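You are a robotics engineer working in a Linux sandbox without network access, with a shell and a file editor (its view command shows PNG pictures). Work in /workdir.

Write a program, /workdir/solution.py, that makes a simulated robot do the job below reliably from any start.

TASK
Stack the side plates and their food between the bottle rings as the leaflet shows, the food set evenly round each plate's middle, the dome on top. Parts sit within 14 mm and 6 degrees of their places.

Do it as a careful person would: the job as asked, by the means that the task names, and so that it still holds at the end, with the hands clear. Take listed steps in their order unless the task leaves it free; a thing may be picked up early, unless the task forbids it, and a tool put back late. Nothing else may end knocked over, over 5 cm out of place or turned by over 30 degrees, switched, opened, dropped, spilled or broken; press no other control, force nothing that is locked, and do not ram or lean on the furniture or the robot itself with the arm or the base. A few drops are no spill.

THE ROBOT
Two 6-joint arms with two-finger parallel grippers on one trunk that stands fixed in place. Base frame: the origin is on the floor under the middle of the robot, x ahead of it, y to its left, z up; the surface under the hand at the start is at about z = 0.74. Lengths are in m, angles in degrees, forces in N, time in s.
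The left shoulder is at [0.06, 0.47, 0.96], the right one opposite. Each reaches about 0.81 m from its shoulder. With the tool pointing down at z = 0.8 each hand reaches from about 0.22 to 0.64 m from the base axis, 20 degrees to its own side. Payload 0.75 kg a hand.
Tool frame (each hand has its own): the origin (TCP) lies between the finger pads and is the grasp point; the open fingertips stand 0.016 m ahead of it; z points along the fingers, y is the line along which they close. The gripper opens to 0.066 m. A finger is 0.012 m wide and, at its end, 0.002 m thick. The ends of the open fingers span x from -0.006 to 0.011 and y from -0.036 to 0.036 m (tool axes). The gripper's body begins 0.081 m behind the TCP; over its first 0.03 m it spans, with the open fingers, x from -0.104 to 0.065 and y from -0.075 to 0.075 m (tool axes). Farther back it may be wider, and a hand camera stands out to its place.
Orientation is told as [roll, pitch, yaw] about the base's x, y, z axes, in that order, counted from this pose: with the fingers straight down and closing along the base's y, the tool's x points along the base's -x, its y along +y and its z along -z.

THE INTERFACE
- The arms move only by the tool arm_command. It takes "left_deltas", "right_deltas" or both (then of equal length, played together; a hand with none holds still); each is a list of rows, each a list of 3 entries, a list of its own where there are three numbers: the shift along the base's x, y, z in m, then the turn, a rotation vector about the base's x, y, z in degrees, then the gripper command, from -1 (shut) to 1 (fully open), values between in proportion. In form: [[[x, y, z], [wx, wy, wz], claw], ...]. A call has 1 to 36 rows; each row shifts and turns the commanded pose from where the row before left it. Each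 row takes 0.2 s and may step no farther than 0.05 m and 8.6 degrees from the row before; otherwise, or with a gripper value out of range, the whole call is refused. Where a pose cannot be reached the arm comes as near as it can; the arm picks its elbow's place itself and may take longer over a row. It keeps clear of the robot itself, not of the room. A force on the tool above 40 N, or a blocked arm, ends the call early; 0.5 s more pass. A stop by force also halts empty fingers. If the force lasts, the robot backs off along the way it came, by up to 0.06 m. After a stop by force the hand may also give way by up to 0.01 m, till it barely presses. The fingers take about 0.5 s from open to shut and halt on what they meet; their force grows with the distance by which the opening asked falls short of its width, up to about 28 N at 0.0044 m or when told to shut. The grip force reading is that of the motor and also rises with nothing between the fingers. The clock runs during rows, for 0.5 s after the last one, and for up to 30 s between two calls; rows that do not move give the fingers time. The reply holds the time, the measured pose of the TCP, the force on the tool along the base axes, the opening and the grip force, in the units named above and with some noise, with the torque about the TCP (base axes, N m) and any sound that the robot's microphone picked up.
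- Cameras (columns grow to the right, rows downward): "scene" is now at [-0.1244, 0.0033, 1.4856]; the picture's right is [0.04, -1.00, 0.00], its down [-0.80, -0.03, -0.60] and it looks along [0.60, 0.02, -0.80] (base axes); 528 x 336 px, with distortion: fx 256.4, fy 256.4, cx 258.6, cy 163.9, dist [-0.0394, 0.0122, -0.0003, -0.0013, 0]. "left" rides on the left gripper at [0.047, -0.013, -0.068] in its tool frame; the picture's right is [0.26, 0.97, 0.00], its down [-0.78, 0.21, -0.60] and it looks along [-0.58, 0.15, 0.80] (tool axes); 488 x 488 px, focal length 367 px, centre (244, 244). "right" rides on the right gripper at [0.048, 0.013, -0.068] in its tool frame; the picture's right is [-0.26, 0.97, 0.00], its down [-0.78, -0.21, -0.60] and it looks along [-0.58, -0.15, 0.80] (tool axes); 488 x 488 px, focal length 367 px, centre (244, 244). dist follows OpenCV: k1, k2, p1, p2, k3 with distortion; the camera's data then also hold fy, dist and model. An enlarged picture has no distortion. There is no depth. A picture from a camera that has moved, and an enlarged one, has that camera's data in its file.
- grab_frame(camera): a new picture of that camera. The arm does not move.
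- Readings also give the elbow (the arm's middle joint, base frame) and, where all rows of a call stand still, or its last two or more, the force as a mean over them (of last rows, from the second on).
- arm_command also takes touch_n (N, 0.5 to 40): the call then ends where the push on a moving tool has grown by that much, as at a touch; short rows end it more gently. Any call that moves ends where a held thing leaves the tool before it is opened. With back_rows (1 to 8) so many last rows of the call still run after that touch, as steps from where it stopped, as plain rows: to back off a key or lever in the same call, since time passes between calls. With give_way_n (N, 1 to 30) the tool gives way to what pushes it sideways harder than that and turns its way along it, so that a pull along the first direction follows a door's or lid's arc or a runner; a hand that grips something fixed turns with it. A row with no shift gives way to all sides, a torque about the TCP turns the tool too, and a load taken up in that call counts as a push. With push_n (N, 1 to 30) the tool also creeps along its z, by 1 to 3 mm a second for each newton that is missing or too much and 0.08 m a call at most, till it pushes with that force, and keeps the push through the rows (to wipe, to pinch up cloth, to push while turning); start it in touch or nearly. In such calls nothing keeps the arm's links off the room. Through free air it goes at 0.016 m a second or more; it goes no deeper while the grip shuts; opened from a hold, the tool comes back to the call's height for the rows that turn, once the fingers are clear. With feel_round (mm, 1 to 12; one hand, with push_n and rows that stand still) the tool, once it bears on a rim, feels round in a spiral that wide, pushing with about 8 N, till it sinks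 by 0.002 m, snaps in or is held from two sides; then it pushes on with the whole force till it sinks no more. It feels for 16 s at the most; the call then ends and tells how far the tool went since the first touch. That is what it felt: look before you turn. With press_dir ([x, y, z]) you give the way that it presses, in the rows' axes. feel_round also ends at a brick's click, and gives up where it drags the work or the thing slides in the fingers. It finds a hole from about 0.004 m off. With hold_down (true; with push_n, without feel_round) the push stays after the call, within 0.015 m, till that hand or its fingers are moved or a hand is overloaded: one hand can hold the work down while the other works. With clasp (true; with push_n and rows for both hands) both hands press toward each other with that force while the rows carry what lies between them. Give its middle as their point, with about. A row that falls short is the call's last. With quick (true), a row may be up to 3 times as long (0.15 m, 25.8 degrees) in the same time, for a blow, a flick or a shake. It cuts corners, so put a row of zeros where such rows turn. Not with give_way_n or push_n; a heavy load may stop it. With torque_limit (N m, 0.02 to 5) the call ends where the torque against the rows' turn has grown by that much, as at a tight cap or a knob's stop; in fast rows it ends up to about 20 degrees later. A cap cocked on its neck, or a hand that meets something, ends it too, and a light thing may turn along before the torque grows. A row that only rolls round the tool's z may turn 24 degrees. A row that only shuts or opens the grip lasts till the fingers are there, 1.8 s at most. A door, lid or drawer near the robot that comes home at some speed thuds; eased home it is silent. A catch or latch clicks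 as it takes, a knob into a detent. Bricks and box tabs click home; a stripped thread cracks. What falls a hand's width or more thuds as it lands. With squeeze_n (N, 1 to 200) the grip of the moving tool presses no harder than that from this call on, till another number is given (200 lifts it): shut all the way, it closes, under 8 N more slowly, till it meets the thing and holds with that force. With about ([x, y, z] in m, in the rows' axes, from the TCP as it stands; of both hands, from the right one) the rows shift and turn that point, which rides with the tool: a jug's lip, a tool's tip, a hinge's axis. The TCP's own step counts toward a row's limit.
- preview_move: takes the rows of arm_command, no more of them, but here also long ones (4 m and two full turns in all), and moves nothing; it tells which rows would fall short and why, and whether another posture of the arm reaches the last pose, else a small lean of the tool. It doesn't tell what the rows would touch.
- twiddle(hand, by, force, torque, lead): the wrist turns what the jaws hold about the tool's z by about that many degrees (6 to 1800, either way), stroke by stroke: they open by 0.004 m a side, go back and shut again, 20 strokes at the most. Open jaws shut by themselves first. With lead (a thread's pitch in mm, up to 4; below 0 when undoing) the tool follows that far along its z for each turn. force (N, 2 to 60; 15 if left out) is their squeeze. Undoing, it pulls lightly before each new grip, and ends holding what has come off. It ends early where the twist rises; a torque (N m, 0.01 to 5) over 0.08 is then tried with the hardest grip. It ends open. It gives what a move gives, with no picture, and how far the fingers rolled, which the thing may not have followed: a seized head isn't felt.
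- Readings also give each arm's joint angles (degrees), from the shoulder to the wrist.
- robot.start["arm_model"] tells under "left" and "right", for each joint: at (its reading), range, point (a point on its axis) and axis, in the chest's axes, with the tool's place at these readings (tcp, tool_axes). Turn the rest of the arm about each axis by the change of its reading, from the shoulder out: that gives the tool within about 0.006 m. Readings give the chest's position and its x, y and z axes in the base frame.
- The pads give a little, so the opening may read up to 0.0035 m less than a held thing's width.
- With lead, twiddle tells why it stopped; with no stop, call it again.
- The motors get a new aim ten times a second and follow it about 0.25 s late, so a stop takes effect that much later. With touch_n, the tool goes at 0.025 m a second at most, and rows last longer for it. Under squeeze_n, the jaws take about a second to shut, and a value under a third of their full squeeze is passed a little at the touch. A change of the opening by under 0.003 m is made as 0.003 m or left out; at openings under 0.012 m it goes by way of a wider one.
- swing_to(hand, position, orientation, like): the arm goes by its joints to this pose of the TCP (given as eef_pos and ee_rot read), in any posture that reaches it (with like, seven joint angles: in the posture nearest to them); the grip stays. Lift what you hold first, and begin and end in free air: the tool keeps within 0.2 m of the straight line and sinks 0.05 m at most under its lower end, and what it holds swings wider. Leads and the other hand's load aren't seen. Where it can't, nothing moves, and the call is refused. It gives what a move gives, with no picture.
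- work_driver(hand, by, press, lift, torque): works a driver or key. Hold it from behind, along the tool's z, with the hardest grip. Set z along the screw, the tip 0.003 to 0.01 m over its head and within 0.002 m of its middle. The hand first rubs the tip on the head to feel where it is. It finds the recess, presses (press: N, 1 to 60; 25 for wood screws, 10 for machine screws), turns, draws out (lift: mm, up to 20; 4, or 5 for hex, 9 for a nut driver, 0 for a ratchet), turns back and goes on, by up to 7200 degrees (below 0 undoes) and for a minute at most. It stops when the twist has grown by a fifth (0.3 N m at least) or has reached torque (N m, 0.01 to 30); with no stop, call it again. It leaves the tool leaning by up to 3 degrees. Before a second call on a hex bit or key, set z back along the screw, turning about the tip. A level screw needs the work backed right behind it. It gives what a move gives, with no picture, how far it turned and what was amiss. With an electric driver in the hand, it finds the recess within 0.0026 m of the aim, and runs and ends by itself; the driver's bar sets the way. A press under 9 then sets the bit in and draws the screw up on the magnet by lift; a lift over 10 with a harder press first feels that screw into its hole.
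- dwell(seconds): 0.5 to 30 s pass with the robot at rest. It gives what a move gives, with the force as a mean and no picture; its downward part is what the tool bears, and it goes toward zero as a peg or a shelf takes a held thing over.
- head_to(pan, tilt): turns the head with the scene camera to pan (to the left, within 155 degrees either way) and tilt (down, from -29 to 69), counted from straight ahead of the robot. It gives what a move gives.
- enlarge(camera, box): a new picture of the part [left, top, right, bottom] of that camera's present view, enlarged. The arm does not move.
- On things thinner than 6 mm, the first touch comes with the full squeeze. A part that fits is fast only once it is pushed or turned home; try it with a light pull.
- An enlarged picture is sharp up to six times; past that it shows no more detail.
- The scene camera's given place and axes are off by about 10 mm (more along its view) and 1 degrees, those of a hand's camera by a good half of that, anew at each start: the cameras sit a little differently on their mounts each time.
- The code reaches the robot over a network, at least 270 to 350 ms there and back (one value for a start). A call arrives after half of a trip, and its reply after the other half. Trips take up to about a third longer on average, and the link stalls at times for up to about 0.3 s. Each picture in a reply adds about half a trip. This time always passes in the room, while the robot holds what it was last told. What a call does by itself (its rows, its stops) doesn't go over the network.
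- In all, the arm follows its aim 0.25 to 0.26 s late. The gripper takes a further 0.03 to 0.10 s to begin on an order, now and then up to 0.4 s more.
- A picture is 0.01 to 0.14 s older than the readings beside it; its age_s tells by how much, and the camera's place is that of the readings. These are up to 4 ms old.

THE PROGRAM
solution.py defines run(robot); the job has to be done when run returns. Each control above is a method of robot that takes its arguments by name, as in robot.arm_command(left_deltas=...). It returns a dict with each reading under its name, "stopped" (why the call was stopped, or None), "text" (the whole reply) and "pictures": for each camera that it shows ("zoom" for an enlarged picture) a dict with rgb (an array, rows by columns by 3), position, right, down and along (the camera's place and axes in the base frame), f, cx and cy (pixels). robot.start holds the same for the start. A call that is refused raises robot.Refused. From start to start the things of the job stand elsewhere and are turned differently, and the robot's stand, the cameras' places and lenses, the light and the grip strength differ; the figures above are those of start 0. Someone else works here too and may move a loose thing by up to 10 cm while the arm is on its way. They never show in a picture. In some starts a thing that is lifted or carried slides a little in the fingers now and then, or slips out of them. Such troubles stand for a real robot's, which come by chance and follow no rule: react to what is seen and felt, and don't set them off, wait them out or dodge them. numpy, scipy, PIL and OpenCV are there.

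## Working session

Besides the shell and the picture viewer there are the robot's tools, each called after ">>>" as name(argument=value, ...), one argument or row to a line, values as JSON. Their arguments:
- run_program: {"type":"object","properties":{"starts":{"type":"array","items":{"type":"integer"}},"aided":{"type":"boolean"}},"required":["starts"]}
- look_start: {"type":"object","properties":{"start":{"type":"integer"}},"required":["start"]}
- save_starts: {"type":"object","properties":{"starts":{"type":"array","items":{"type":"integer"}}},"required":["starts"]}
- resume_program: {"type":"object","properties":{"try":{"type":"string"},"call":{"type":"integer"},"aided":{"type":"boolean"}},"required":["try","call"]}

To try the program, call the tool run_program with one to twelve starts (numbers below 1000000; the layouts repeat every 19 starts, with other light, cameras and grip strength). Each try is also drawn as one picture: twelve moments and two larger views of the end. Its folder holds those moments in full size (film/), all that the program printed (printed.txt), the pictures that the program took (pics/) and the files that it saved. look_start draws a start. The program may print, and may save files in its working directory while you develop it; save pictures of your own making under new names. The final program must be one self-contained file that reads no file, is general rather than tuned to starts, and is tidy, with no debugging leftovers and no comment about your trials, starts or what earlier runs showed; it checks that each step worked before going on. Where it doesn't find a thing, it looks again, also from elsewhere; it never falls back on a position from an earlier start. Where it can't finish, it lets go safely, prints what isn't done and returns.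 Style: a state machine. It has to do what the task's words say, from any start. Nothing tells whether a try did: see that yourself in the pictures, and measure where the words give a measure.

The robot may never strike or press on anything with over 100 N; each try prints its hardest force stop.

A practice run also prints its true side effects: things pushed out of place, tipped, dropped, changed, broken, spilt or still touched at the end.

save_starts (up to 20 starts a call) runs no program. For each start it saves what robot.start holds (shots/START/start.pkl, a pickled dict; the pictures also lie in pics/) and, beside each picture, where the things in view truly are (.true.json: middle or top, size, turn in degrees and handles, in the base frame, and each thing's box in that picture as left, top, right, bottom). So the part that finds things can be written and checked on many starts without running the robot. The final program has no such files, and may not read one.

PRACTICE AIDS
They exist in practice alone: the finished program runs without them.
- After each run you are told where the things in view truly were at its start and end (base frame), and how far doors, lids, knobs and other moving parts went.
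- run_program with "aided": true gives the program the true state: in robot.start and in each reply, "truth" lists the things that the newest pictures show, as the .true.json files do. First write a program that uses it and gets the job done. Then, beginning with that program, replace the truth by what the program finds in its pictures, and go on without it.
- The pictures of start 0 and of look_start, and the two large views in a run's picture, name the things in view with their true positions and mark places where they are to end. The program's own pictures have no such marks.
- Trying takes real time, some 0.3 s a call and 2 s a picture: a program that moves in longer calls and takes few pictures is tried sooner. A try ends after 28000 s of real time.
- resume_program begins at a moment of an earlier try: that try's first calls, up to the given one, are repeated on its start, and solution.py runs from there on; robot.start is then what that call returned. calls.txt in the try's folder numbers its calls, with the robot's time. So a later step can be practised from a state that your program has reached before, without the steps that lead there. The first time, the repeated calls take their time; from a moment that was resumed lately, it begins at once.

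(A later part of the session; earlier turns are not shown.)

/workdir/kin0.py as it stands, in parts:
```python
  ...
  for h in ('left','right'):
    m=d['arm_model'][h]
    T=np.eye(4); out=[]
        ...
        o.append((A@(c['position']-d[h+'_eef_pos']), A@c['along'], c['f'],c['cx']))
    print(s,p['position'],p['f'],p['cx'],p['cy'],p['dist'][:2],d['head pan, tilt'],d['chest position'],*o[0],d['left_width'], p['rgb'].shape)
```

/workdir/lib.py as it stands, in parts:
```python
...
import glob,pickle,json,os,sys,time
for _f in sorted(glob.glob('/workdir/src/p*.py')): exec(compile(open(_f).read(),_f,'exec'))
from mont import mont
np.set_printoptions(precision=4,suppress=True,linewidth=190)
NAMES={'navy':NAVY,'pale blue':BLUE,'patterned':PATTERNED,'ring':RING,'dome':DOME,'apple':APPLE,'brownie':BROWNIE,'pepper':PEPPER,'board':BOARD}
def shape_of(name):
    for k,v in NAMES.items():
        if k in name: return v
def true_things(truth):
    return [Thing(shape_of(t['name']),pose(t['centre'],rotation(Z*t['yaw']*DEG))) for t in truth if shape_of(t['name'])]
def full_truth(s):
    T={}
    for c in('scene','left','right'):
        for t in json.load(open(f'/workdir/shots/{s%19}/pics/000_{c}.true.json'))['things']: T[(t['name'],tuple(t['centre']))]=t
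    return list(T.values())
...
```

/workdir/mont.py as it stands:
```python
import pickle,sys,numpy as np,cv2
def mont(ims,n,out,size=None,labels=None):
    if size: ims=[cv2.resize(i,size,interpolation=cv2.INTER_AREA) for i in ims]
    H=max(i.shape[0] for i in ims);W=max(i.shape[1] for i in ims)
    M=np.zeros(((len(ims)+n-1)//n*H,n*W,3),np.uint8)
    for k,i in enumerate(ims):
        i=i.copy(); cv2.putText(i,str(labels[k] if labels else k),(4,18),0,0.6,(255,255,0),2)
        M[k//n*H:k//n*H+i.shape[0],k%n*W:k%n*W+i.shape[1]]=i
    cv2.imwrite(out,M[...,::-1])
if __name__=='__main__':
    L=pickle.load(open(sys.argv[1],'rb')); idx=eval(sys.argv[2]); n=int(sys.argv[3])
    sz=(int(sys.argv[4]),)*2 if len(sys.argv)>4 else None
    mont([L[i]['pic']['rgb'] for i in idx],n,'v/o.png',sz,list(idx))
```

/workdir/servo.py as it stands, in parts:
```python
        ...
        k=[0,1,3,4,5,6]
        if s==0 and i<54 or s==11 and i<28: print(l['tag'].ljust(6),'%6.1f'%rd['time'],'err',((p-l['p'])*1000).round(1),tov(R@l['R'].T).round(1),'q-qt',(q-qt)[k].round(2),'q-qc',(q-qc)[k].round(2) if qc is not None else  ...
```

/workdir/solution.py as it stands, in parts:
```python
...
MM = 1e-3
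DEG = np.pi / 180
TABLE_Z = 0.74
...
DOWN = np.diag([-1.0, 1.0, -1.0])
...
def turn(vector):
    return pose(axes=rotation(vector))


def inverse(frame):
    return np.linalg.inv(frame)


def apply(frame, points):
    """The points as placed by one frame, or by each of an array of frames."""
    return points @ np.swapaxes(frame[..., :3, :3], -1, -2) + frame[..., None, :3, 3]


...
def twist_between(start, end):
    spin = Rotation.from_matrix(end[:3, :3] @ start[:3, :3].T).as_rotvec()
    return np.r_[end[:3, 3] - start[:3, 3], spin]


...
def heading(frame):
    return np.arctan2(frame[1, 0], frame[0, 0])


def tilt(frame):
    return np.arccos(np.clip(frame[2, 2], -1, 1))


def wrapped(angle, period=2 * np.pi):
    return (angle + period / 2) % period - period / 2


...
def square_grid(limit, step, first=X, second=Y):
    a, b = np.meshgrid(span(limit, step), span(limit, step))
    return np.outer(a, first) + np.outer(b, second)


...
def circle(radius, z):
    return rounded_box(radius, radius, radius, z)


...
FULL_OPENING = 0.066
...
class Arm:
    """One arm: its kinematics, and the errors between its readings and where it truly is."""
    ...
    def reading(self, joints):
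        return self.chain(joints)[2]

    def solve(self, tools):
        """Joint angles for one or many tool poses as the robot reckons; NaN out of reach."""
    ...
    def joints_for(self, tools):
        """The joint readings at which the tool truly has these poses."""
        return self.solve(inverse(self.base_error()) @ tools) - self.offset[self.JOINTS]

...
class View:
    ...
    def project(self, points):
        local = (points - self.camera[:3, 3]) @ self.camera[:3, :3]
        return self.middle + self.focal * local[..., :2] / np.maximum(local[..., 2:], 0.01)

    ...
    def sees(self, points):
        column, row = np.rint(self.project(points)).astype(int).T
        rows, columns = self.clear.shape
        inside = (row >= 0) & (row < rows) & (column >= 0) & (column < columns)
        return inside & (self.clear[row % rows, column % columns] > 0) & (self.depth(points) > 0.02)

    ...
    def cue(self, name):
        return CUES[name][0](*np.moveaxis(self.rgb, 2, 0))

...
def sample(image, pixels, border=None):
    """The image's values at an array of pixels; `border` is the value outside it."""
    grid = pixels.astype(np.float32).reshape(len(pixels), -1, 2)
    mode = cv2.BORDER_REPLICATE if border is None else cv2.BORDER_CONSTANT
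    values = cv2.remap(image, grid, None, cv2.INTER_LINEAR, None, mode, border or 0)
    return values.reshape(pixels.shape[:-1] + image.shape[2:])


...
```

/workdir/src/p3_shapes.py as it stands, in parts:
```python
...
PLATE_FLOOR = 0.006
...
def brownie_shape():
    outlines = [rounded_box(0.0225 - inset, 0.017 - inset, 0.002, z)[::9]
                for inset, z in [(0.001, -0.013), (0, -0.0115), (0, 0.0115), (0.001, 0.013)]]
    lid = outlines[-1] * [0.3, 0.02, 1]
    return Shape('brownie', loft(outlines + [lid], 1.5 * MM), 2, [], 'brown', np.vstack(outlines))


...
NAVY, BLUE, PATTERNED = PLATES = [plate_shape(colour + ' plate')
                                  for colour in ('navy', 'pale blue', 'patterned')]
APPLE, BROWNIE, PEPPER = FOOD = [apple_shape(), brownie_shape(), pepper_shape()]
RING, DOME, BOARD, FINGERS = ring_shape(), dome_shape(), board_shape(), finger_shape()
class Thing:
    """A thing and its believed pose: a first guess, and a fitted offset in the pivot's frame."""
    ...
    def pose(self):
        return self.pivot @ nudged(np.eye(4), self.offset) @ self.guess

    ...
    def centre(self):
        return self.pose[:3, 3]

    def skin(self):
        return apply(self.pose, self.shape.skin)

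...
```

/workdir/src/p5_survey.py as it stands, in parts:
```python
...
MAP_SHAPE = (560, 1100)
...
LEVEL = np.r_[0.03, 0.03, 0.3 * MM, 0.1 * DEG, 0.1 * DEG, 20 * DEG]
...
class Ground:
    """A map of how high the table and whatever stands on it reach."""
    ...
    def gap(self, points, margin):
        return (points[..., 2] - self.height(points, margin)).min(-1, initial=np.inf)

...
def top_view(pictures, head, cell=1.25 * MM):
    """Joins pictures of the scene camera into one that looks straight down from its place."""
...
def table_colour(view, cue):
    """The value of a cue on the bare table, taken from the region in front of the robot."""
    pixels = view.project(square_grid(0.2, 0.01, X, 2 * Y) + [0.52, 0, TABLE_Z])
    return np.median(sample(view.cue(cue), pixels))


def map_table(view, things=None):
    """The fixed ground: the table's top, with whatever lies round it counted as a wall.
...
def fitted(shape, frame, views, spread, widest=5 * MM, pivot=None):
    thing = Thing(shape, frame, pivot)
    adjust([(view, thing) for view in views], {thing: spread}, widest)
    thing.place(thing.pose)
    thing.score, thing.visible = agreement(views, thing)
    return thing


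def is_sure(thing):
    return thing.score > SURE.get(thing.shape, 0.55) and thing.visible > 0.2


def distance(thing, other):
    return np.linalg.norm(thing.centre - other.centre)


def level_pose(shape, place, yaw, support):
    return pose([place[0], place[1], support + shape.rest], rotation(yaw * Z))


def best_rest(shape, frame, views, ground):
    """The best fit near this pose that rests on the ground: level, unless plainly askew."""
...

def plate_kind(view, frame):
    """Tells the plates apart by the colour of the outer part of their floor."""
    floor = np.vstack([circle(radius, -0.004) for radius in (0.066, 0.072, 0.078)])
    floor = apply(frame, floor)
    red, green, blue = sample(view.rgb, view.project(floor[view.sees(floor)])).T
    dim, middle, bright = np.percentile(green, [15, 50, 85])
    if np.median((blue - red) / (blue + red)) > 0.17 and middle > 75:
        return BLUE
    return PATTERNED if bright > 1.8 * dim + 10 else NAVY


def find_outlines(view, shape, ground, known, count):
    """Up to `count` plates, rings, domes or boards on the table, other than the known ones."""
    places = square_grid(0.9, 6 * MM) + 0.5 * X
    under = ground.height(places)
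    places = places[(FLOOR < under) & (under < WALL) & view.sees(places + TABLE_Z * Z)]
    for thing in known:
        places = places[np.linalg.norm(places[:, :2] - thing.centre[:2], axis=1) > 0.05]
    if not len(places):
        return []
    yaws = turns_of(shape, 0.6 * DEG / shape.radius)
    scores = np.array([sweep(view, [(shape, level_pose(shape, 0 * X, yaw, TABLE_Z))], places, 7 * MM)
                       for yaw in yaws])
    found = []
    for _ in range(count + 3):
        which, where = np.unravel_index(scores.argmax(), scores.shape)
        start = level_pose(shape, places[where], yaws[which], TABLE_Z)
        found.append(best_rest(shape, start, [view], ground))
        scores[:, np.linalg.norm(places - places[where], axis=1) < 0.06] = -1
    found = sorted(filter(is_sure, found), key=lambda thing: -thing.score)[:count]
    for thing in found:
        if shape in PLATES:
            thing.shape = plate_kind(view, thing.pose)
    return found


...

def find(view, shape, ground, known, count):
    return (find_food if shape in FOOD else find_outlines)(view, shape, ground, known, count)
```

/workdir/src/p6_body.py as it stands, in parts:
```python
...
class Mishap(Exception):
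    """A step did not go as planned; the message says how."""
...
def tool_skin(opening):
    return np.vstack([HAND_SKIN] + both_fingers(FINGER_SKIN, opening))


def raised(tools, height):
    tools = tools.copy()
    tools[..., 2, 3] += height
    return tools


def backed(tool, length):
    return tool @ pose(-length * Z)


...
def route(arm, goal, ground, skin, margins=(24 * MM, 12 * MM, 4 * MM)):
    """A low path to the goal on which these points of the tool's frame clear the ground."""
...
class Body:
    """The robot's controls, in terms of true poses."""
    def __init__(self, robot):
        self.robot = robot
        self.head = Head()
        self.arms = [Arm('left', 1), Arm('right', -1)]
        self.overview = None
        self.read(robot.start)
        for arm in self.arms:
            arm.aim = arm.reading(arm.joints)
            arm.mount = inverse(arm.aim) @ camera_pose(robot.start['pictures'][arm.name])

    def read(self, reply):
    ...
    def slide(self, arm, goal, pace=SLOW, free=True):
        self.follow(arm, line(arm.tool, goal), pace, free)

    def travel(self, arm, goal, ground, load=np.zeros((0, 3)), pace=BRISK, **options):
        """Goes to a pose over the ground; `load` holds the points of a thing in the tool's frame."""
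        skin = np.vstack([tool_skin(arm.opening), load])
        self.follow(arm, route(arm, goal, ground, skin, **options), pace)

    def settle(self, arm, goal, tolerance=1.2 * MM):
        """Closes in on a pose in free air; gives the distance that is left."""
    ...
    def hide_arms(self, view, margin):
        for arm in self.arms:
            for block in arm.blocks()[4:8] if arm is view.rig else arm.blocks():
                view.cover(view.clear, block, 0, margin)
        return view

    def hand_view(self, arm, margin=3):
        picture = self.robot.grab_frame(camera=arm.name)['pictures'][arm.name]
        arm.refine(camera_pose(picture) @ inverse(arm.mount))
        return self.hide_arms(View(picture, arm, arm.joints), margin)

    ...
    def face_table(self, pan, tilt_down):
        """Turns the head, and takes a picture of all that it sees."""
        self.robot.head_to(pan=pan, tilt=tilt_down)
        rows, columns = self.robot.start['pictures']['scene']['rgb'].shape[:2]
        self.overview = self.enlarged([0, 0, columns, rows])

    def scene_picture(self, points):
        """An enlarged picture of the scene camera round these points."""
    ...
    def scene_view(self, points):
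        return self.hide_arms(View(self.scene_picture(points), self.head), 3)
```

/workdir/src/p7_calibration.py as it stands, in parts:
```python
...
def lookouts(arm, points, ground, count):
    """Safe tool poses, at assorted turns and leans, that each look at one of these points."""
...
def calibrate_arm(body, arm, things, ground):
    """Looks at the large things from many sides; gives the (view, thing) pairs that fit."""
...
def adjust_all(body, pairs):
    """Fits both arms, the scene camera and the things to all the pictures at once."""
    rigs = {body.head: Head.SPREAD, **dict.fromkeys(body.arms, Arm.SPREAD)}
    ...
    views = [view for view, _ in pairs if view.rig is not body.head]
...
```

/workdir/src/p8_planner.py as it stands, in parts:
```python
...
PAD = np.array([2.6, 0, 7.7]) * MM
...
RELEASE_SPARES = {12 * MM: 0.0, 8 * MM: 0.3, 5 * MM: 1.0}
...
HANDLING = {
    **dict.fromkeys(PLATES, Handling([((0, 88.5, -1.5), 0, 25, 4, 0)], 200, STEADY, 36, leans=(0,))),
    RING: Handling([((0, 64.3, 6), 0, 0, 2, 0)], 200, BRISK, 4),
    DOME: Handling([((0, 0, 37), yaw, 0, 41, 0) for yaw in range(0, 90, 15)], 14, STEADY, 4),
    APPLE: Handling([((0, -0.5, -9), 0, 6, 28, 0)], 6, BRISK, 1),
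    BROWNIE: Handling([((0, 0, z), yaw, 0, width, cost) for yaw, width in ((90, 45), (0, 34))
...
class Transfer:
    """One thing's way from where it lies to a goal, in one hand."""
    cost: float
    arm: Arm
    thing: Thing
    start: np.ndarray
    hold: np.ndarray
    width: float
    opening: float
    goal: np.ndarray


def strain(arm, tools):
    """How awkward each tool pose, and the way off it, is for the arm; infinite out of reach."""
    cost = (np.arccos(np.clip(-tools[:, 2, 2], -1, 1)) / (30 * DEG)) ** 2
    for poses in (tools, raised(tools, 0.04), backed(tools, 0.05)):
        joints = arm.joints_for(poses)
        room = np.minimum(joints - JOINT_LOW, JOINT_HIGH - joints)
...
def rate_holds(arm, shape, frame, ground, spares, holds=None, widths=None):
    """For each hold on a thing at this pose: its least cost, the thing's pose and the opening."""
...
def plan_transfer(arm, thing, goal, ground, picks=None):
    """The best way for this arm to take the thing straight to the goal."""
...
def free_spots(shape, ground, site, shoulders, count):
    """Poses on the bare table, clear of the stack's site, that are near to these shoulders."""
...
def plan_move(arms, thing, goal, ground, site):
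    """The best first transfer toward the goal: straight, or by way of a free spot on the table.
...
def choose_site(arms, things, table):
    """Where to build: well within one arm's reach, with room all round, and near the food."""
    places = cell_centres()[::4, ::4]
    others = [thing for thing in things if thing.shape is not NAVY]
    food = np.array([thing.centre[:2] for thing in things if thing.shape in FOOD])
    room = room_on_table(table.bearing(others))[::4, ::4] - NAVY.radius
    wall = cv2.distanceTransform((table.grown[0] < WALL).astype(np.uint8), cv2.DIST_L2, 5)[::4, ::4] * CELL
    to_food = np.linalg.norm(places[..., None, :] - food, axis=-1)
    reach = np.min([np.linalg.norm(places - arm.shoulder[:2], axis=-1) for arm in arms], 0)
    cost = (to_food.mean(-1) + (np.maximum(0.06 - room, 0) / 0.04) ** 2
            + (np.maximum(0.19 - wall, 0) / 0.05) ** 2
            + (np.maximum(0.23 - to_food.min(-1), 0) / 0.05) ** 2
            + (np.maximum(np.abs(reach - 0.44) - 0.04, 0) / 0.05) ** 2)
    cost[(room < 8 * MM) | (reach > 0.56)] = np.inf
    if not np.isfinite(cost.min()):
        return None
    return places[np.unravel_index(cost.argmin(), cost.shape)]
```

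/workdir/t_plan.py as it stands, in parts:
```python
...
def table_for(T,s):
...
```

```bash
cd /workdir && python3 - <<'E'
import re
def sub(f,a,b,n=1):
    s=open(f).read(); assert s.count(a)>=1,(f,a); open(f,'w').write(s.replace(a,b) if n==0 else s.replace(a,b,n))
sub('src/p3_shapes.py','0.002, z)[::9]','0.002, z)[::8]')
sub('src/p5_survey.py','''    """The value of a cue on the bare table, taken from the region in front of the robot."""
    pixels = view.project(square_grid(0.2, 0.01, X, 2 * Y) + [0.52, 0, TABLE_Z])
    return np.median(sample(view.cue(cue), pixels))
''','''    """The value of a cue on the bare table, taken from the region in front of the robot."""
    points = square_grid(0.2, 0.01, X, 3 * Y) + [0.52, 0, TABLE_Z]
    pixels = view.project(points[view.sees(points)])
    return np.median(sample(view.cue(cue), pixels) if len(pixels) > 50 else view.cue(cue))
''')
sub('src/p5_survey.py','''def plate_kind(view, frame):
    """Tells the plates apart by the colour of the outer part of their floor."""
    floor = np.vstack([circle(radius, -0.004) for radius in (0.066, 0.072, 0.078)])
    floor = apply(frame, floor)
    red, green, blue = sample(view.rgb, view.project(floor[view.sees(floor)])).T
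    dim, middle, bright = np.percentile(green, [15, 50, 85])
    if np.median((blue - red) / (blue + red)) > 0.17 and middle > 75:
        return BLUE
    return PATTERNED if bright > 1.8 * dim + 10 else NAVY
''','''def plate_likeness(view, frame):
    """How much a plate looks like each kind, by the colours on the outer part of its floor."""
    floor = np.vstack([circle(radius, -0.004) for radius in (0.066, 0.072, 0.078)])
    pixels = view.project(apply(frame, floor))
    red, green, blue = sample(view.rgb, pixels).T + 1
    dim, middle, bright = np.percentile(green, [15, 50, 85])
    coolness = np.median((blue - red) / (blue + red))
    return {NAVY: 0, BLUE: min(coolness / 0.17, middle / 75) - 1,
            PATTERNED: np.log(bright / (1.8 * dim + 10))}


def name_plates(view, plates, kinds):
    """Gives each plate the one of these kinds that suits it best."""
    likeness = [plate_likeness(view, plate.pose) for plate in plates]
    best = max(itertools.permutations(kinds, len(plates)),
               key=lambda order: sum(each[kind] for each, kind in zip(likeness, order)))
    for plate, kind in zip(plates, best):
        plate.shape = kind
    return plates
''')
sub('src/p5_survey.py','''    found = sorted(filter(is_sure, found), key=lambda thing: -thing.score)[:count]
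    for thing in found:
        if shape in PLATES:
            thing.shape = plate_kind(view, thing.pose)
    return found
''','''    return sorted(filter(is_sure, found), key=lambda thing: -thing.score)[:count]
''')
sub('src/p5_survey.py','''

def find(view, shape, ground, known, count):
    return (find_food if shape in FOOD else find_outlines)(view, shape, ground, known, count)
''','''

STOCK = {**dict.fromkeys(PLATES, 1), RING: 2, DOME: 1, BOARD: 1, APPLE: 3, BROWNIE: 2, PEPPER: 2}


def covers(plate, thing):
    return (plate.shape in PLATES and plate.centre[2] > thing.centre[2] + 0.02
            and np.linalg.norm((plate.centre - thing.centre)[:2]) < 0.06)


class Scene:
    """What is believed to stand where. `mirages` were found once, but not there from near."""

    def __init__(self):
        self.table = None
        self.things = []
        self.mirages = []

    def of(self, shape):
        return [thing for thing in self.things if thing.shape is shape]

    def missing(self, shape):
        return STOCK[shape] - len(self.of(shape))

    def exposed(self):
        return [thing for thing in self.things
                if not any(covers(other, thing) for other in self.things)]

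    def ground(self, without=None):
        return self.table.bearing([thing for thing in self.things if thing is not without])

    def under(self, thing):
        return self.table.bearing([other for other in self.things
                                   if other.centre[2] < thing.centre[2] - 4 * MM])

    def measure(self, thing, views):
        """Fits a thing anew near where it is believed to rest; tells whether it is there."""
        fit = best_rest(thing.shape, thing.pose, views, self.under(thing))
        if is_sure(fit):
            thing.place(fit.pose)
        return is_sure(fit)

    def confirm(self, thing, views):
        """Tells whether a thing is still there; its believed pose stays unless plainly wrong."""
        fit = fitted(thing.shape, thing.pose, views, LEVEL, 3 * MM)
        change = twist_between(thing.pose, fit.pose)
        if is_sure(fit) and np.linalg.norm(change[:3]) < 3 * MM and abs(change[5]) < 6 * DEG:
            return True
        return self.measure(thing, views)

    def discover(self, view):
        """Searches a view for all that is missing."""
        kinds = [shape for shape in PLATES if self.missing(shape)]
        if kinds:
            plates = find_outlines(view, NAVY, self.ground(), self.things, len(kinds))
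            self.things += name_plates(view, plates, kinds)
        for shape in [RING, DOME, BOARD] + FOOD:
            if self.missing(shape):
                known = self.things + self.mirages
                if shape in FOOD:
                    known = [thing for thing in known if thing.shape in FOOD]
                find = find_food if shape in FOOD else find_outlines
                self.things += find(view, shape, self.ground(), known, self.missing(shape))

    def update(self, view):
        """Checks all beliefs against a view. What shows nowhere is taken to be only hidden."""
        lost = [thing for thing in self.exposed() if not self.confirm(thing, [view])]
        self.things = [thing for thing in self.things if thing not in lost]
        self.discover(view)
        lost.sort(key=lambda thing: -min(
            [distance(thing, other) for other in self.of(thing.shape)], default=0))
        for thing in lost:
            if self.missing(thing.shape):
                self.things.append(thing)
''')
E
cat > src/p9_job.py <<'E'


# ---------------------------------------------------------------- the job

RING_HEIGHT = 0.06
STOREY = PLATE_FLOOR + RING_HEIGHT
PLACE_TOLERANCE, TURN_TOLERANCE = 14 * MM, 6 * DEG
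MOST_MOVES, MOST_TRIES, MOST_SEARCHES, MOST_MISHAPS = 70, 12, 4, 25
HOVER = 0.05
IN_HAND = np.r_[5 * MM, 2 * MM, 5 * MM, 5 * DEG, 10 * DEG, 5 * DEG]


@dataclass(eq=False)
class Place:
    """A place in the leaflet's stack: `radius` and `bearing` count from its plate's middle."""
    shape: Shape
    storey: int
    radius: float = 0.0
    bearing: float = 0.0
    yaw: float = 0.0
    tries: int = 0
    filled: bool = False

    def goal(self, middle):
        support = TABLE_Z + self.storey * STOREY + PLATE_FLOOR * (self.shape not in PLATES)
        spot = middle[:2] + self.radius * np.array([np.cos(self.bearing), np.sin(self.bearing)])
        return level_pose(self.shape, spot, self.yaw, support)

    def misfit(self, thing, goal):
        """How far a thing is off this place, as a share of what the task allows."""
        off = distance(thing, Thing(self.shape, goal)) / PLACE_TOLERANCE
        turned = tilt(thing.pose) if self.shape is not PEPPER else 0
        if self.shape.symmetry:
            period = 2 * np.pi / self.shape.symmetry
            turned = np.hypot(turned, wrapped(heading(thing.pose) - self.yaw, period))
        return off / 2 if self.shape is NAVY and not turned else max(off, turned / TURN_TOLERANCE)

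    def allowance(self):
        """The misfit that is let pass: little at first, more where setting it right fails."""
        return 0.9 if self.filled else min(0.4 + 0.1 * self.tries, 0.85)


def leaflet():
    def round_the_middle(shape, storey, radius, bearings, yaw):
        return [Place(shape, storey, radius, bearing * DEG, (bearing + yaw) * DEG)
                for bearing in bearings]

    return [Place(NAVY, 0), *round_the_middle(APPLE, 0, 0.030, (330, 90, 210), 90), Place(RING, 0),
            Place(BLUE, 1), *round_the_middle(BROWNIE, 1, 0.023, (0, 180), 90), Place(RING, 1),
            Place(PATTERNED, 2), *round_the_middle(PEPPER, 2, 0.021, (0, 180), -90), Place(DOME, 2)]


class State(enum.Enum):
    START = enum.auto()
    CALIBRATE = enum.auto()
    SURVEY = enum.auto()
    DECIDE = enum.auto()
    SEARCH = enum.auto()
    APPROACH = enum.auto()
    GRIP = enum.auto()
    LIFT = enum.auto()
    CARRY = enum.auto()
    SET_DOWN = enum.auto()
    CHECK = enum.auto()
    RECOVER = enum.auto()
    FINISH = enum.auto()
    DONE = enum.auto()


class Job:
    """The state machine. Each state is the method of its name, and gives the next state."""

    def __init__(self, robot):
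        self.body = Body(robot)
        self.scene = Scene()
        self.places = leaflet()
        self.site = None
        self.move = None
        self.holding = False
        self.moves = self.searches = self.mishaps = 0
        self.trouble = None

    def run(self):
        state = State.START
        while state is not State.DONE:
            try:
                state = getattr(self, state.name.lower())()
            except (Mishap, self.body.robot.Refused) as mishap:
                print(f'{state.name.lower()}: {mishap}')
                self.mishaps += 1
                self.trouble = mishap
                state = State.DONE if state is State.FINISH else State.RECOVER

    # ---- shared steps

    def ground(self):
        if self.scene.table is None:
            return Ground(np.full(MAP_SHAPE, TABLE_Z + 0.11, np.float32))
        return self.scene.ground(self.move.thing if self.holding else None)

    def load(self):
        return apply(inverse(self.move.hold), self.move.thing.shape.skin[::3])

    def park(self):
        for arm in self.body.arms:
            rest = pose([0.29, 0.36 * arm.side, 1.16], DOWN)
            if np.abs(twist_between(arm.tool, rest) / np.r_[[0.04] * 3, [0.3] * 3]).max() > 1:
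                self.body.travel(arm, rest, self.ground(), margins=(0.05, 0.024, 0.012, 0.004))
            if arm.claw < 1:
                self.body.grip(arm, FULL_OPENING)

    def table_view(self):
        tiles = [square_grid(0.25, 0.25, 1.15 * X, 0.9 * Y) + [0.53, y, TABLE_Z]
                 for y in (0.52, -0.52, 0)]
        if self.site is not None:
            tiles.append(circle(0.1, TABLE_Z) + np.r_[self.site, 0])
            tiles[-1][::2, 2] += 2.5 * STOREY
        pictures = [self.body.overview] + [self.body.scene_picture(tile) for tile in tiles]
        return self.body.hide_arms(top_view(pictures, self.body.head), 4)

    def first_look(self):
        """Forgets all, and finds the table and the things anew."""
        view = self.table_view()
        self.scene = Scene()
        self.scene.table = map_table(view)
        self.scene.discover(view)
        self.scene.table = map_table(view, self.scene.things)
        return view

    def close_views(self, frame):
        """Views of the moved thing at this pose, from its hand's camera and from the head."""
        points = apply(frame, self.move.thing.shape.skin[::9])
        return [self.body.hand_view(self.move.arm), self.body.scene_view(points)]

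    def measure_hold(self):
        """Finds how the thing lies in the hand."""
        move, shape = self.move, self.move.thing.shape
        views = self.close_views(move.arm.tool @ inverse(move.hold))
        pad = move.arm.tool @ pose(PAD)
        gripped = pose(-PAD) @ inverse(move.hold)
        slips = [pose(along * X + down * Z) @ turn(swing * DEG * Y) for along, down, swing
                 in itertools.product((0, -0.008, 0.008), (0, 0.008), (0, -15, 15))]
        fits = [fitted(shape, pad @ gripped, views, IN_HAND, 7 * MM, pad)]
        if fits[0].score < 0.75:
            fits += [fitted(shape, pad @ slip @ gripped, views, IN_HAND, 5 * MM, pad)
                     for slip in slips[1:]]
        best = max(fits, key=lambda fit: fit.score + 0.04 * (fit is fits[0]))
        if not is_sure(best):
            raise Mishap(f'the {shape.name} does not show in the hand')
        move.thing.place(best.pose)
        move.hold = inverse(best.pose) @ move.arm.tool

    def release_plan(self, goal):
        """The cost, tool pose and opening with which the thing, as it is held, is let go there."""
        move = self.move
        cost, frames, openings = rate_holds(move.arm, move.thing.shape, goal, self.ground(),
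                                            RELEASE_SPARES, move.hold[None], [move.width])
        return cost[0], frames[0] @ move.hold, openings[0]

    # ---- states

    def start(self):
        self.park()
        self.body.face_table(0, 48)
        return State.CALIBRATE

    def calibrate(self):
        view = self.first_look()
        landmarks = [thing for thing in self.scene.things if thing.shape in LANDMARKS]
        if len(landmarks) < 3:
            raise Mishap('too few things show on the table')
        pairs = [(view, thing) for thing in landmarks]
        for arm in self.body.arms:
            pairs += calibrate_arm(self.body, arm, landmarks, self.ground())
            self.park()
        adjust_all(self.body, pairs)
        self.body.calibrated = True
        self.first_look()
        return State.DECIDE

    def survey(self):
        self.park()
        self.scene.update(self.table_view())
        return State.DECIDE

    def next_place(self):
        """The first place that is not filled, its goal pose, and the things set before it."""
        stacked, middle = [], self.site
        for place in self.places:
            goal = place.goal(self.site if place.shape in PLATES else middle)
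            fitting = [thing for thing in self.scene.of(place.shape) if thing not in stacked
                       and place.misfit(thing, goal) < place.allowance()]
            place.filled = bool(fitting)
            if not fitting:
                return place, goal, stacked
            stacked.append(fitting[0])
            if place.shape in PLATES:
                middle = fitting[0].centre
            if place.shape is NAVY:
                self.site = middle[:2]
        return None, None, stacked

    def decide(self):
        scene, arms = self.scene, self.body.arms
        self.move = None
        if any(scene.missing(shape) for shape in STOCK if shape is not BOARD):
            return State.SEARCH
        if not self.places[0].filled:
            self.site = choose_site(arms, scene.things, scene.table)
        place, goal, stacked = self.next_place()
        if place is None:
            return State.FINISH
        if self.moves == MOST_MOVES or place.tries == MOST_TRIES:
            self.trouble = f'the {place.shape.name} does not stay in its place'
            return State.FINISH
        loose = [thing for thing in scene.things if thing not in stacked + scene.of(BOARD)]
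        strays = [thing for thing in loose if thing.centre[2] - thing.shape.rest > TABLE_Z + 3 * MM
                  and np.linalg.norm(thing.centre[:2] - self.site) < NAVY.radius]
        strays.sort(key=lambda thing: (-thing.skin()[:, 2].max().round(2),
                                       -distance(thing, Thing(place.shape, goal))))
        wanted = [thing for thing in loose if thing.shape is place.shape]
        in_the_way = sorted((thing for thing in loose if thing not in wanted),
                            key=lambda thing: min(distance(thing, other) for other in wanted))
        choices = [[(thing, goal) for thing in wanted], [(in_the_way[0], None)] if in_the_way else []]
        if strays:
            choices = [[(strays[0], goal if strays[0] in wanted else None)]]
        for choice in choices:
            plans = [plan_move(arms, thing, target, scene.ground(thing), self.site)
                     for thing, target in choice]
            if any(plans):
                self.move = min(filter(None, plans), key=lambda plan: plan.cost)
                self.moves += 1
                place.tries += 1
                return State.APPROACH
        self.trouble = f'no hand can bring the {place.shape.name} to its place'
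        return State.FINISH

    def search(self):
        """Looks for what is missing with the hands' cameras, and then again with the head's."""
        scene = self.scene
        self.searches += 1
        if self.searches > MOST_SEARCHES:
            names = [shape.name for shape in STOCK if scene.missing(shape)]
            self.trouble = 'not found: ' + ', '.join(names)
            return State.FINISH
        for arm in self.body.arms:
            for x, y in itertools.product((0.36, 0.58), (0.1, 0.35, 0.6)):
                tools = lookouts(arm, [np.array([x, y * arm.side, TABLE_Z])], self.ground(),
                                 200 + self.searches)
                if len(tools) and any(scene.missing(shape) for shape in STOCK):
                    steepest = tools[(tools @ arm.mount)[:, 2, 2].argmin()]
                    self.body.travel(arm, steepest, self.ground(), margins=(0.06, 0.04))
                    scene.discover(self.body.hand_view(arm))
            self.park()
        scene.mirages.clear()
        return State.SURVEY

    def approach(self):
        """Hovers over the thing and looks, till it lies where the grasp was planned for."""
        body, scene, arm, thing = self.body, self.scene, self.move.arm, self.move.thing
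        for _ in range(4):
            hover = backed(self.move.start @ self.move.hold, HOVER)
            body.travel(arm, hover, scene.ground())
            body.settle(arm, hover, 3 * MM)
            before = thing.pose
            if not scene.measure(thing, self.close_views(before)):
                scene.things.remove(thing)
                scene.mirages = [thing] if thing.shape in FOOD else []
                raise Mishap(f'the {thing.shape.name} is not where it was seen')
            change = twist_between(before, thing.pose)
            self.move.start = thing.pose @ inverse(before) @ self.move.start
            if np.linalg.norm(change[:3]) < 4 * MM and np.linalg.norm(change[3:]) < 6 * DEG:
                return State.GRIP
            self.move = plan_transfer(arm, thing, self.move.goal, scene.ground(thing))
            if not np.isfinite(self.move.cost):
                break
        raise Mishap(f'there is no sure grasp on the {thing.shape.name}')

    def grip(self):
        body, move, arm = self.body, self.move, self.move.arm
        grasp = move.start @ move.hold
        body.grip(arm, move.opening)
        body.slide(arm, backed(grasp, 0.035))
        body.settle(arm, backed(grasp, 0.035), 2 * MM)
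        body.slide(arm, grasp)
        if body.settle(arm, grasp) > 4 * MM:
            raise Mishap(f'the fingers do not get down round the {move.thing.shape.name}')
        move.hold = inverse(move.start) @ arm.tool
        body.grip(arm, 0, squeeze_n=HANDLING[move.thing.shape].squeeze)
        if abs(arm.opening - move.width) > 8 * MM:
            raise Mishap(f'the fingers did not close on the {move.thing.shape.name}')
        move.width = arm.opening + 1.5 * MM
        self.holding = True
        return State.LIFT

    def lift(self):
        arm = self.move.arm
        self.body.slide(arm, raised(arm.tool, 0.03))
        self.measure_hold()
        return State.CARRY

    def carry(self):
        """Brings the thing over its goal, and looks there how it lies in the hand."""
        body, move, arm = self.body, self.move, self.move.arm
        for _ in range(4):
            cost, tool, _ = self.release_plan(move.goal)
            if not np.isfinite(cost):
                break
            hover = raised(tool, 0.035)
            body.travel(arm, hover, self.ground(), self.load(), HANDLING[move.thing.shape].pace)
            body.settle(arm, hover, 2.5 * MM)
            self.measure_hold()
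            cost, corrected, _ = self.release_plan(move.goal)
            change = twist_between(tool, corrected)
            if np.isfinite(cost) and np.abs(change / np.r_[[6 * MM] * 3, [5 * DEG] * 3]).max() < 1:
                return State.SET_DOWN
        raise Mishap(f'the {move.thing.shape.name} cannot be set down as it is held')

    def set_down(self):
        body, move, arm = self.body, self.move, self.move.arm
        _, tool, opening = self.release_plan(move.goal)
        for height, tolerance in ((0.028, 2.5 * MM), (5 * MM, 1.2 * MM)):
            body.settle(arm, raised(tool, height), tolerance)
        body.slide(arm, raised(tool, -1.5 * MM), free=False)
        body.grip(arm, opening)
        self.holding = False
        move.thing.place(arm.tool @ inverse(move.hold))
        body.slide(arm, backed(arm.tool, HOVER), free=False)
        return State.CHECK

    def check(self):
        """Measures where the thing, and all that lies by it, has come to rest."""
        move = self.move
        self.body.grip(move.arm, FULL_OPENING)
        views = self.close_views(move.thing.pose)
        for thing in self.scene.exposed():
            if distance(thing, move.thing) < 0.08 and thing.shape is not BOARD:
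                self.scene.measure(thing, views)
        return State.SURVEY

    def recover(self):
        """Gets the hand clear; what it still holds goes down on the nearest free spot."""
        if self.mishaps > MOST_MISHAPS:
            return State.FINISH
        if self.holding:
            return self.rescue()
        self.let_go()
        return State.SURVEY if self.body.calibrated else State.START

    def rescue(self):
        move = self.move
        move.rescues += 1
        if move.rescues < 3:
            self.body.slide(move.arm, raised(move.arm.tool, 0.01), free=False)
            self.measure_hold()
            spots = free_spots(move.thing.shape, self.ground(), self.site, [move.arm.shoulder], 6)
            move.goal = min(spots + [move.start], key=lambda spot: self.release_plan(spot)[0])
            return State.CARRY
        self.let_go()
        return State.SURVEY

    def let_go(self):
        """Opens the hand, as low down as it can be, and draws it back."""
        move, self.move = self.move, None
        if move is None:
            return
        arm = move.arm
        if self.holding:
            self.holding = False
            points = np.vstack([self.load_of(move), tool_skin(arm.opening)])
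            drop = self.scene.ground(move.thing).gap(apply(arm.tool, points), 2 * MM) - 3 * MM
            self.body.slide(arm, raised(arm.tool, -max(drop, 0)), free=False)
        self.body.grip(arm, max(arm.opening, move.width + 12 * MM))
        self.body.slide(arm, backed(arm.tool, HOVER), free=False)

    def finish(self):
        left = [place.shape.name for place in self.places if not place.filled]
        if left:
            print(f'Not done ({self.trouble}). Still to be stacked: {", ".join(left)}.')
        else:
            print('The stack is complete.')
        self.let_go()
        self.park()
        return State.DONE


def run(robot):
    Job(robot).run()
E
python3 - <<'E'
def sub(f,a,b,n=1):
    s=open(f).read(); assert s.count(a)>=1,(f,a); open(f,'w').write(s.replace(a,b) if n==0 else s.replace(a,b,n))
import os; os.chdir('/workdir')
sub('src/p9_job.py','''    def load(self):
        return apply(inverse(self.move.hold), self.move.thing.shape.skin[::3])

''','')
sub('src/p9_job.py','self.load_of(move)','move.load()')
sub('src/p9_job.py','self.load()','move.load()')
sub('src/p8_planner.py','''    goal: np.ndarray

''','''    goal: np.ndarray
    rescues: int = 0

    def load(self):
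        """Points of the held thing in the tool's frame."""
        return apply(inverse(self.hold), self.thing.shape.skin[::3])

''')
sub('src/p8_planner.py','''    if not np.isfinite(cost.min()):
        return None
''','''    if not np.isfinite(cost.min()):
        return next(thing.centre[:2] for thing in things if thing.shape is NAVY)
''')
sub('src/p6_body.py','''        self.overview = None
''','''        self.overview = None
        self.calibrated = False
''')
E
cat > build.sh <<'E'
#!/bin/bash
cd /workdir; cat src/p*.py > solution.py; [ -n "$1" ] && cat src/dev.py >> solution.py; python3 -c "compile(open('solution.py').read(),'s','exec')"; wc -l solution.py
E
chmod +x build.sh
cat > t_plan2.py <<'E'
from t_plan import *
class FB: pass
def sim(s,verbose=False):
    job=Job.__new__(Job); b=job.body=FB(); b.arms=[Arm('left',1),Arm('right',-1)]
    rest=lambda a:a.solve(pose([.29,.36*a.side,1.16],DOWN))
    for a in b.arms: a.joints=rest(a)
    job.scene=Scene(); job.scene.things=T=true_things(full_truth(s)); job.scene.table=table_for(T,s)
    job.places=leaflet(); job.site=None; job.move=None; job.holding=False; job.moves=job.searches=job.mishaps=0; job.trouble=None
    out=[]; t0=time.time()
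    while job.decide() is State.APPROACH:
        m=job.move; a=m.arm; g=m.start@m.hold; tag=''
        try:
            route(a,backed(g,HOVER),job.scene.ground(),tool_skin(.066)); a.joints=a.joints_for(raised(g,.03)); job.holding=True; a.opening=m.width
            c,tool,op=job.release_plan(m.goal); p=route(a,raised(tool,.035),job.ground(),np.vstack([tool_skin(a.opening),m.load()]))
            a.joints=a.joints_for(backed(tool,HOVER)); job.holding=False; m.thing.place(tool@inverse(m.hold)); a.opening=.066
            route(a,a.reading(rest(a)),job.ground(),tool_skin(.066),(0.05, 0.024, 0.012, 0.004))
        except Mishap as e: tag='!!'+str(e); m.thing.place(m.goal); job.holding=False
        a.joints=rest(a)
        out.append('%s%s%s%.0f%s'%(m.thing.shape.name[:2] if m.thing.shape is not RING else 'ri',a.name[0].upper(),'>' if np.linalg.norm(m.goal[:2,3]-job.site)>.06 else '=',m.cost,tag))
    print(s,job.site.round(2),'%.0fs'%(time.time()-t0),len(out),' '.join(out),job.trouble,flush=True)
for s in range(int(sys.argv[1]),19,2): sim(s)
E
(timeout 560 python3 t_plan2.py 0 > v/p0.txt 2>&1 & timeout 560 python3 t_plan2.py 1 > v/p1.txt 2>&1; wait); cat v/p0.txt v/p1.txt
```

```text
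0 [ 0.51 -0.64] 14s 16 naR=2 apR=1 apR=1 apR=1 riL>3 riR=1 paL>6 paR=2 brR=0 brR=0 riL>3 riR=0 paR=2 peR=0 peR=4 doR=0 None
2 [ 0.46 -0.6 ] 13s 15 naR=2 apR=1 apR=1 apR=1 riR=3 paL>6 paR=2 brR=0 brR=0 riL>4 riR=2 paR=2 peR=1 peR=2 doR=0 None
4 [ 0.46 -0.47] 15s 16 naR=2 apR=2 apR=5 apR=6 riL>8 riR=3 paL>7 paR=2 brR=0 brR=1 riL>8 riR=3 paR=2 peR=1 peR=1 doR=0 None
6 [ 0.43 -0.61] 12s 15 naR=2 apR=1 apR=1 apR=1 riR=1 paL>6 paR=2 brR=0 brR=1 riL>3 riR=0 paR=2 peR=1 peR=1 doR=0 None
8 [ 0.42 -0.65] 14s 15 naR=2 apR=1 apR=1 apR=1 riR=1 paL>6 paR=2 brR=0 brR=1 riL>3 riR=1 paR=2 peR=0 peR=1 doR=0 None
10 [ 0.46 -0.48] 17s 16 naR=2 apR=2 apR=5 apR=7!!the right hand has no clear path riL>8 riR=3 paL>7 paR=2 brR=0 brR=1 riL>8 riR=3 paR=2 peR=1 peR=1 doR=0 None
12 [ 0.52 -0.66] 13s 15 naR=2 apR=1 apR=1 apR=1 riR=2 paL>6 paR=2 brR=0 brR=0 riL>3 riR=1 paR=2 peR=0 peR=1 doR=0 None
14 [ 0.52 -0.59] 13s 15 naR=2 apR=1 apR=1 apR=1 riR=1 paL>6 paR=2 brR=0 brR=0 riL>4 riR=1 paR=2 peR=0 peR=3 doR=0 None
16 [ 0.46 -0.62] 13s 15 naR=2 apR=1 apR=1 apR=1 riR=1 paL>6 paR=2 brR=0 brR=0 riL>3 riR=0 paR=2 peR=0 peR=1 doR=0 None
18 [ 0.5  -0.64] 13s 15 naR=2 apR=1 apR=1 apR=1 riR=1 paL>6 paR=2 brR=0 brR=0 riL>3 riR=0 paR=2 peR=0 peR=1 doR=0 None
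1 [ 0.44 -0.61] 14s 15 naR=2 apR=1 apR=1 apR=1 riR=2 paL>6 paR=2 brR=0 brR=0 riL>4 riR=1 paR=2 peR=1 peR=1 doR=0 None
3 [ 0.52 -0.6 ] 12s 15 naR=2 apR=1 apR=1 apR=1 riR=3 paL>6 paR=2 brR=0 brR=0 riL>3 riR=1 paR=2 peR=0 peR=3 doR=0 None
5 [ 0.46 -0.48] 16s 16 naR=2 apR=1 apR=2 apR=3 riL>5 riR=1 paL>6 paR=2 brR=0 brR=0 riL>5 riR=1 paR=2 peR=1 peR=1 doR=0 None
7 [ 0.43 -0.62] 12s 15 naR=2 apR=1 apR=1 apR=1 riR=2 paL>6 paR=2 brR=0 brR=0 riL>4 riR=1 paR=2 peR=0 peR=1 doR=0 None
9 [ 0.49 -0.47] 17s 16 naR=2 apR=2 apR=5 apR=6 riL>8 riR=3 paL>7 paR=2 brR=0 brR=1 riL>8 riR=3 paR=2 peR=1 peR=1 doR=0 None
11 [0.52 0.34] 63s 22 naR>7 naL=3 apL=3 apR>4 apL=1 apR>4 apL=1 riL=0 paL=2 brR>3 brL=0 brR>3 brL=0 riL=0 paR>6 paL=2 peR>4 peL=1 peR>4 peL=1 doR>3 doL=0 None
13 [ 0.44 -0.5 ] 16s 16 naR=2 apR=1 apR=2 apR=3 riL>5 riR=1 paL>6 paR=2 brR=0 brR=0 riL>5 riR=1 paR=2 peR=1 peR=1 doR=0 None
15 [ 0.52 -0.51] 15s 16 naR=2 apR=1 apR=1 apR=3 riL>7 riR=4 paL>7 paR=2 brR=0 brR=1 riL>7 riR=4 paR=2 peR=3 peR=3 doR=0 None
17 [ 0.5  -0.66] 14s 15 naR=2 apR=1 apR=1 apR=1 riL>3 riR=1 paR=3 brR=0 brR=0 riL>3 riR=0 paR=2 peR=0 peR=1 doR=0 None
```

```bash
cd /workdir && cat > src/dev.py <<'E'


# ================================================================ DEV OVERLAY (not part of the program)
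import pickle,time as _time,traceback,zlib
np.set_printoptions(precision=1,suppress=True,linewidth=200)
_NAMES={'navy':NAVY,'pale blue':BLUE,'patterned':PATTERNED,'ring':RING,'dome':DOME,'apple':APPLE,'brownie':BROWNIE,'pepper':PEPPER,'board':BOARD}
def _shape(name):
    for k,v in _NAMES.items():
        if k in name: return v
class _Log:
    def __init__(s,r): s.r=r; s.start=r.start; s.Refused=r.Refused; s.replies=[s.strip(r.start,'start',{})]; s.truth=r.start.get('truth') or []; s.last=r.start
    def strip(s,rep,name,kw):
        d={k:v for k,v in rep.items() if k not in('pictures','arm_model')}; d['call']=name; d['kw']=kw
        d['pictures']={c:{k:v for k,v in p.items() if k!='rgb'} for c,p in (rep.get('pictures') or {}).items()}
        return d
    def __getattr__(s,name):
        def f(**kw):
            rep=getattr(s.r,name)(**kw); s.replies.append(s.strip(rep,name,kw))
            for p in (rep.get('pictures') or {}).values(): p['n']=len(s.replies)
            if rep.get('truth'): s.truth=rep['truth']
            if 'time' in rep and 'left_width' in rep: s.last=rep
            return rep
        return f
def _err(log,t):
    c=[u for u in log.truth if _shape(u['name']) is t.shape]
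    if not c: return t.shape.name[:4]+' -'
    u=min(c,key=lambda u:np.linalg.norm(u['centre']-t.centre)); e=(t.centre-u['centre'])/MM
    y=wrapped(heading(t.pose)-u['yaw']*DEG,2*np.pi/t.shape.symmetry)/DEG if t.shape.symmetry else 0
    return '%s(%.0f %.0f %.0f y%.0f t%.0f/%d)'%(t.shape.name[:4],*e,y,tilt(t.pose)/DEG,u['tilt'])
def _snap(j,name,tables):
    b=j.body; T=j.scene.things; m=j.move; tb=j.scene.table
    if tb is not None and id(tb) not in tables: tables[id(tb)]=zlib.compress(tb.grown[0].tobytes()); j.keep.append(tb)
    return copy.deepcopy(dict(state=name,call=len(b.robot.replies),arms=[vars(a) for a in b.arms],head=b.head.offset,calibrated=b.calibrated,
        overview=b.overview and b.overview['n'],things=[(t.shape.name,t.pose) for t in T],table=tb and id(tb),site=j.site,holding=j.holding,
        places=[(p.tries,p.filled) for p in j.places],truth=b.robot.truth,
        move=m and {**vars(m),'arm':b.arms.index(m.arm),'thing':T.index(m.thing) if m.thing in T else (m.thing.shape.name,m.thing.pose)}))
_fitted=fitted; _SC=[]
def run(robot):
    log=_Log(robot); j=Job(log); j.keep=[]; snaps=[]; tables={}; t0=_time.time()
    def save(): pickle.dump(dict(replies=log.replies,snaps=snaps,tables=tables),open('log.pkl','wb'))
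    def wrap(name):
        f=getattr(j,name)
        def g():
            snaps.append(_snap(j,name,tables)); k=len(snaps)-1; n0=len(log.replies); c0=_time.process_time(); m0=j.move
            try: return f()
            finally:
                m=j.move or m0; s='%3d c%-3d %-8s'%(k,n0-1,name)
                if name in('calibrate','survey','search'):
                    E=[_err(log,t) for t in j.scene.things]; s+=' n=%d '%len(E)+' '.join(e for e in E if name=='calibrate' or '-'==e[-1] and 0 or e[-1]!='-' and max(abs(float(x.lstrip('y'))) for x in e.split('(')[1].split()[:4])>3)
                    if name=='calibrate':
                        for a in j.body.arms: s+='\n   %s %s'%(a.name,a.offset/np.r_[[DEG]*6,[MM]*3,[DEG]*3,[MM]*3,[DEG]*3])
                        s+='\n   head %s'%(j.body.head.offset/np.r_[[MM]*3,[DEG]*3])
                elif name=='decide':
                    if j.move: s+=' %s %s cost %.1f w%.0f/%.0f to %s'%(m.arm.name,m.thing.shape.name,m.cost,m.width/MM,m.opening/MM,(m.goal[:3,3]*100).round(1))
                elif m:
                    s+=' %s open %.1f'%(_err(log,m.thing),m.arm.opening/MM)
                    if name in('set_down','check'):
                        s+=' goal-err '+_err(log,Thing(m.thing.shape,m.goal))
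                    if name in('grip','set_down','lift','carry'): s+=' F%s'%np.array(log.last[m.arm.name+'_ft_force']).round()
                print(s,'[%.0fs]'%(_time.process_time()-c0),flush=True)
                if name in('survey','calibrate','recover'): save()
        setattr(j,name,g)
    for st in State:
        if st is not State.DONE: wrap(st.name.lower())
    try: j.run()
    except Exception: traceback.print_exc()
    save(); print('moves',j.moves,'mishaps',j.mishaps,'calls',len(log.replies),'sim',log.last.get('time'),'real %.0f'%(_time.time()-t0))
E
cat > rp.py <<'E'
"offline replay of a logged state"
from lib import *
import zlib
SH={s.name:s for s in PLATES+FOOD+[RING,DOME,BOARD]}
class Replay:
    class Refused(Exception): pass
    def __init__(s,d):
        s.d=d if '/' in d else glob.glob(f'/workdir/runs/{d}')[0]; L=pickle.load(open(s.d+'/log.pkl','rb')); s.replies,s.snaps,s.tables=L['replies'],L['snaps'],L['tables']; s.i=1; s.start=s.get(0)
    def get(s,i):
        r=dict(s.replies[i]); r['pictures']={c:{**p,'n':i+1,'rgb':cv2.imread(f"{s.d}/pics/{i+1 if i else 0:03d}_{c}.png")[...,::-1]} for c,p in r['pictures'].items() if os.path.exists(f"{s.d}/pics/{i+1 if i else 0:03d}_{c}.png")}
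        if r.get('truth'): s.truth=r['truth']
        return r
    def pic(s,name):
        while s.replies[s.i]['call']!=name:
            if 'left_width' in s.replies[s.i]: s.body.read(s.replies[s.i])
            s.i+=1
        s.i+=1; return s.get(s.i-1)
    def grab_frame(s,**k): return s.pic('grab_frame')
    def enlarge(s,**k): return s.pic('enlarge')
    def arm_command(s,**k):
        if s.i<len(s.replies) and s.replies[s.i]['call'] in('arm_command','head_to'): s.i+=1
        return next(r for r in s.replies[:s.i][::-1] if 'left_width' in r)
    head_to=arm_command
    def job(s,k):
        n=copy.deepcopy(s.snaps[k]); j=Job(s); b=s.body=j.body; s.i=n['call']; s.truth=n['truth']
        for a,v in zip(b.arms,n['arms']): vars(a).update(v)
        b.head.offset=n['head']; b.calibrated=n['calibrated']
        if n['overview']: b.overview=s.get(n['overview']-1)['pictures']['zoom']
        T=j.scene.things=[Thing(SH[a],p) for a,p in n['things']]
        if n['table']: j.scene.table=Ground(np.frombuffer(zlib.decompress(s.tables[n['table']]),np.float32).reshape(MAP_SHAPE).copy())
        j.site,j.holding=n['site'],n['holding']
        for p,(a,f) in zip(j.places,n['places']): p.tries,p.filled=a,f
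        m=n['move']
        if m: j.move=Transfer(**{**{k:v for k,v in m.items() if k in Transfer.__dataclass_fields__},'arm':b.arms[m['arm']],'thing':T[m['thing']] if isinstance(m['thing'],int) else Thing(SH[m['thing'][0]],m['thing'][1])})
        return j
    def err(s,t):
        c=[u for u in s.truth if shape_of(u['name']) is t.shape]
        if not c: return None
        u=min(c,key=lambda u:np.linalg.norm(u['centre']-t.centre))
        return np.r_[(t.centre-u['centre'])/MM,wrapped(heading(t.pose)-u['yaw']*DEG,2*np.pi/t.shape.symmetry)/DEG if t.shape.symmetry else 0,tilt(t.pose)/DEG,u['tilt']].round(1)
E
./build.sh dev
```

```text
1926 solution.py
```

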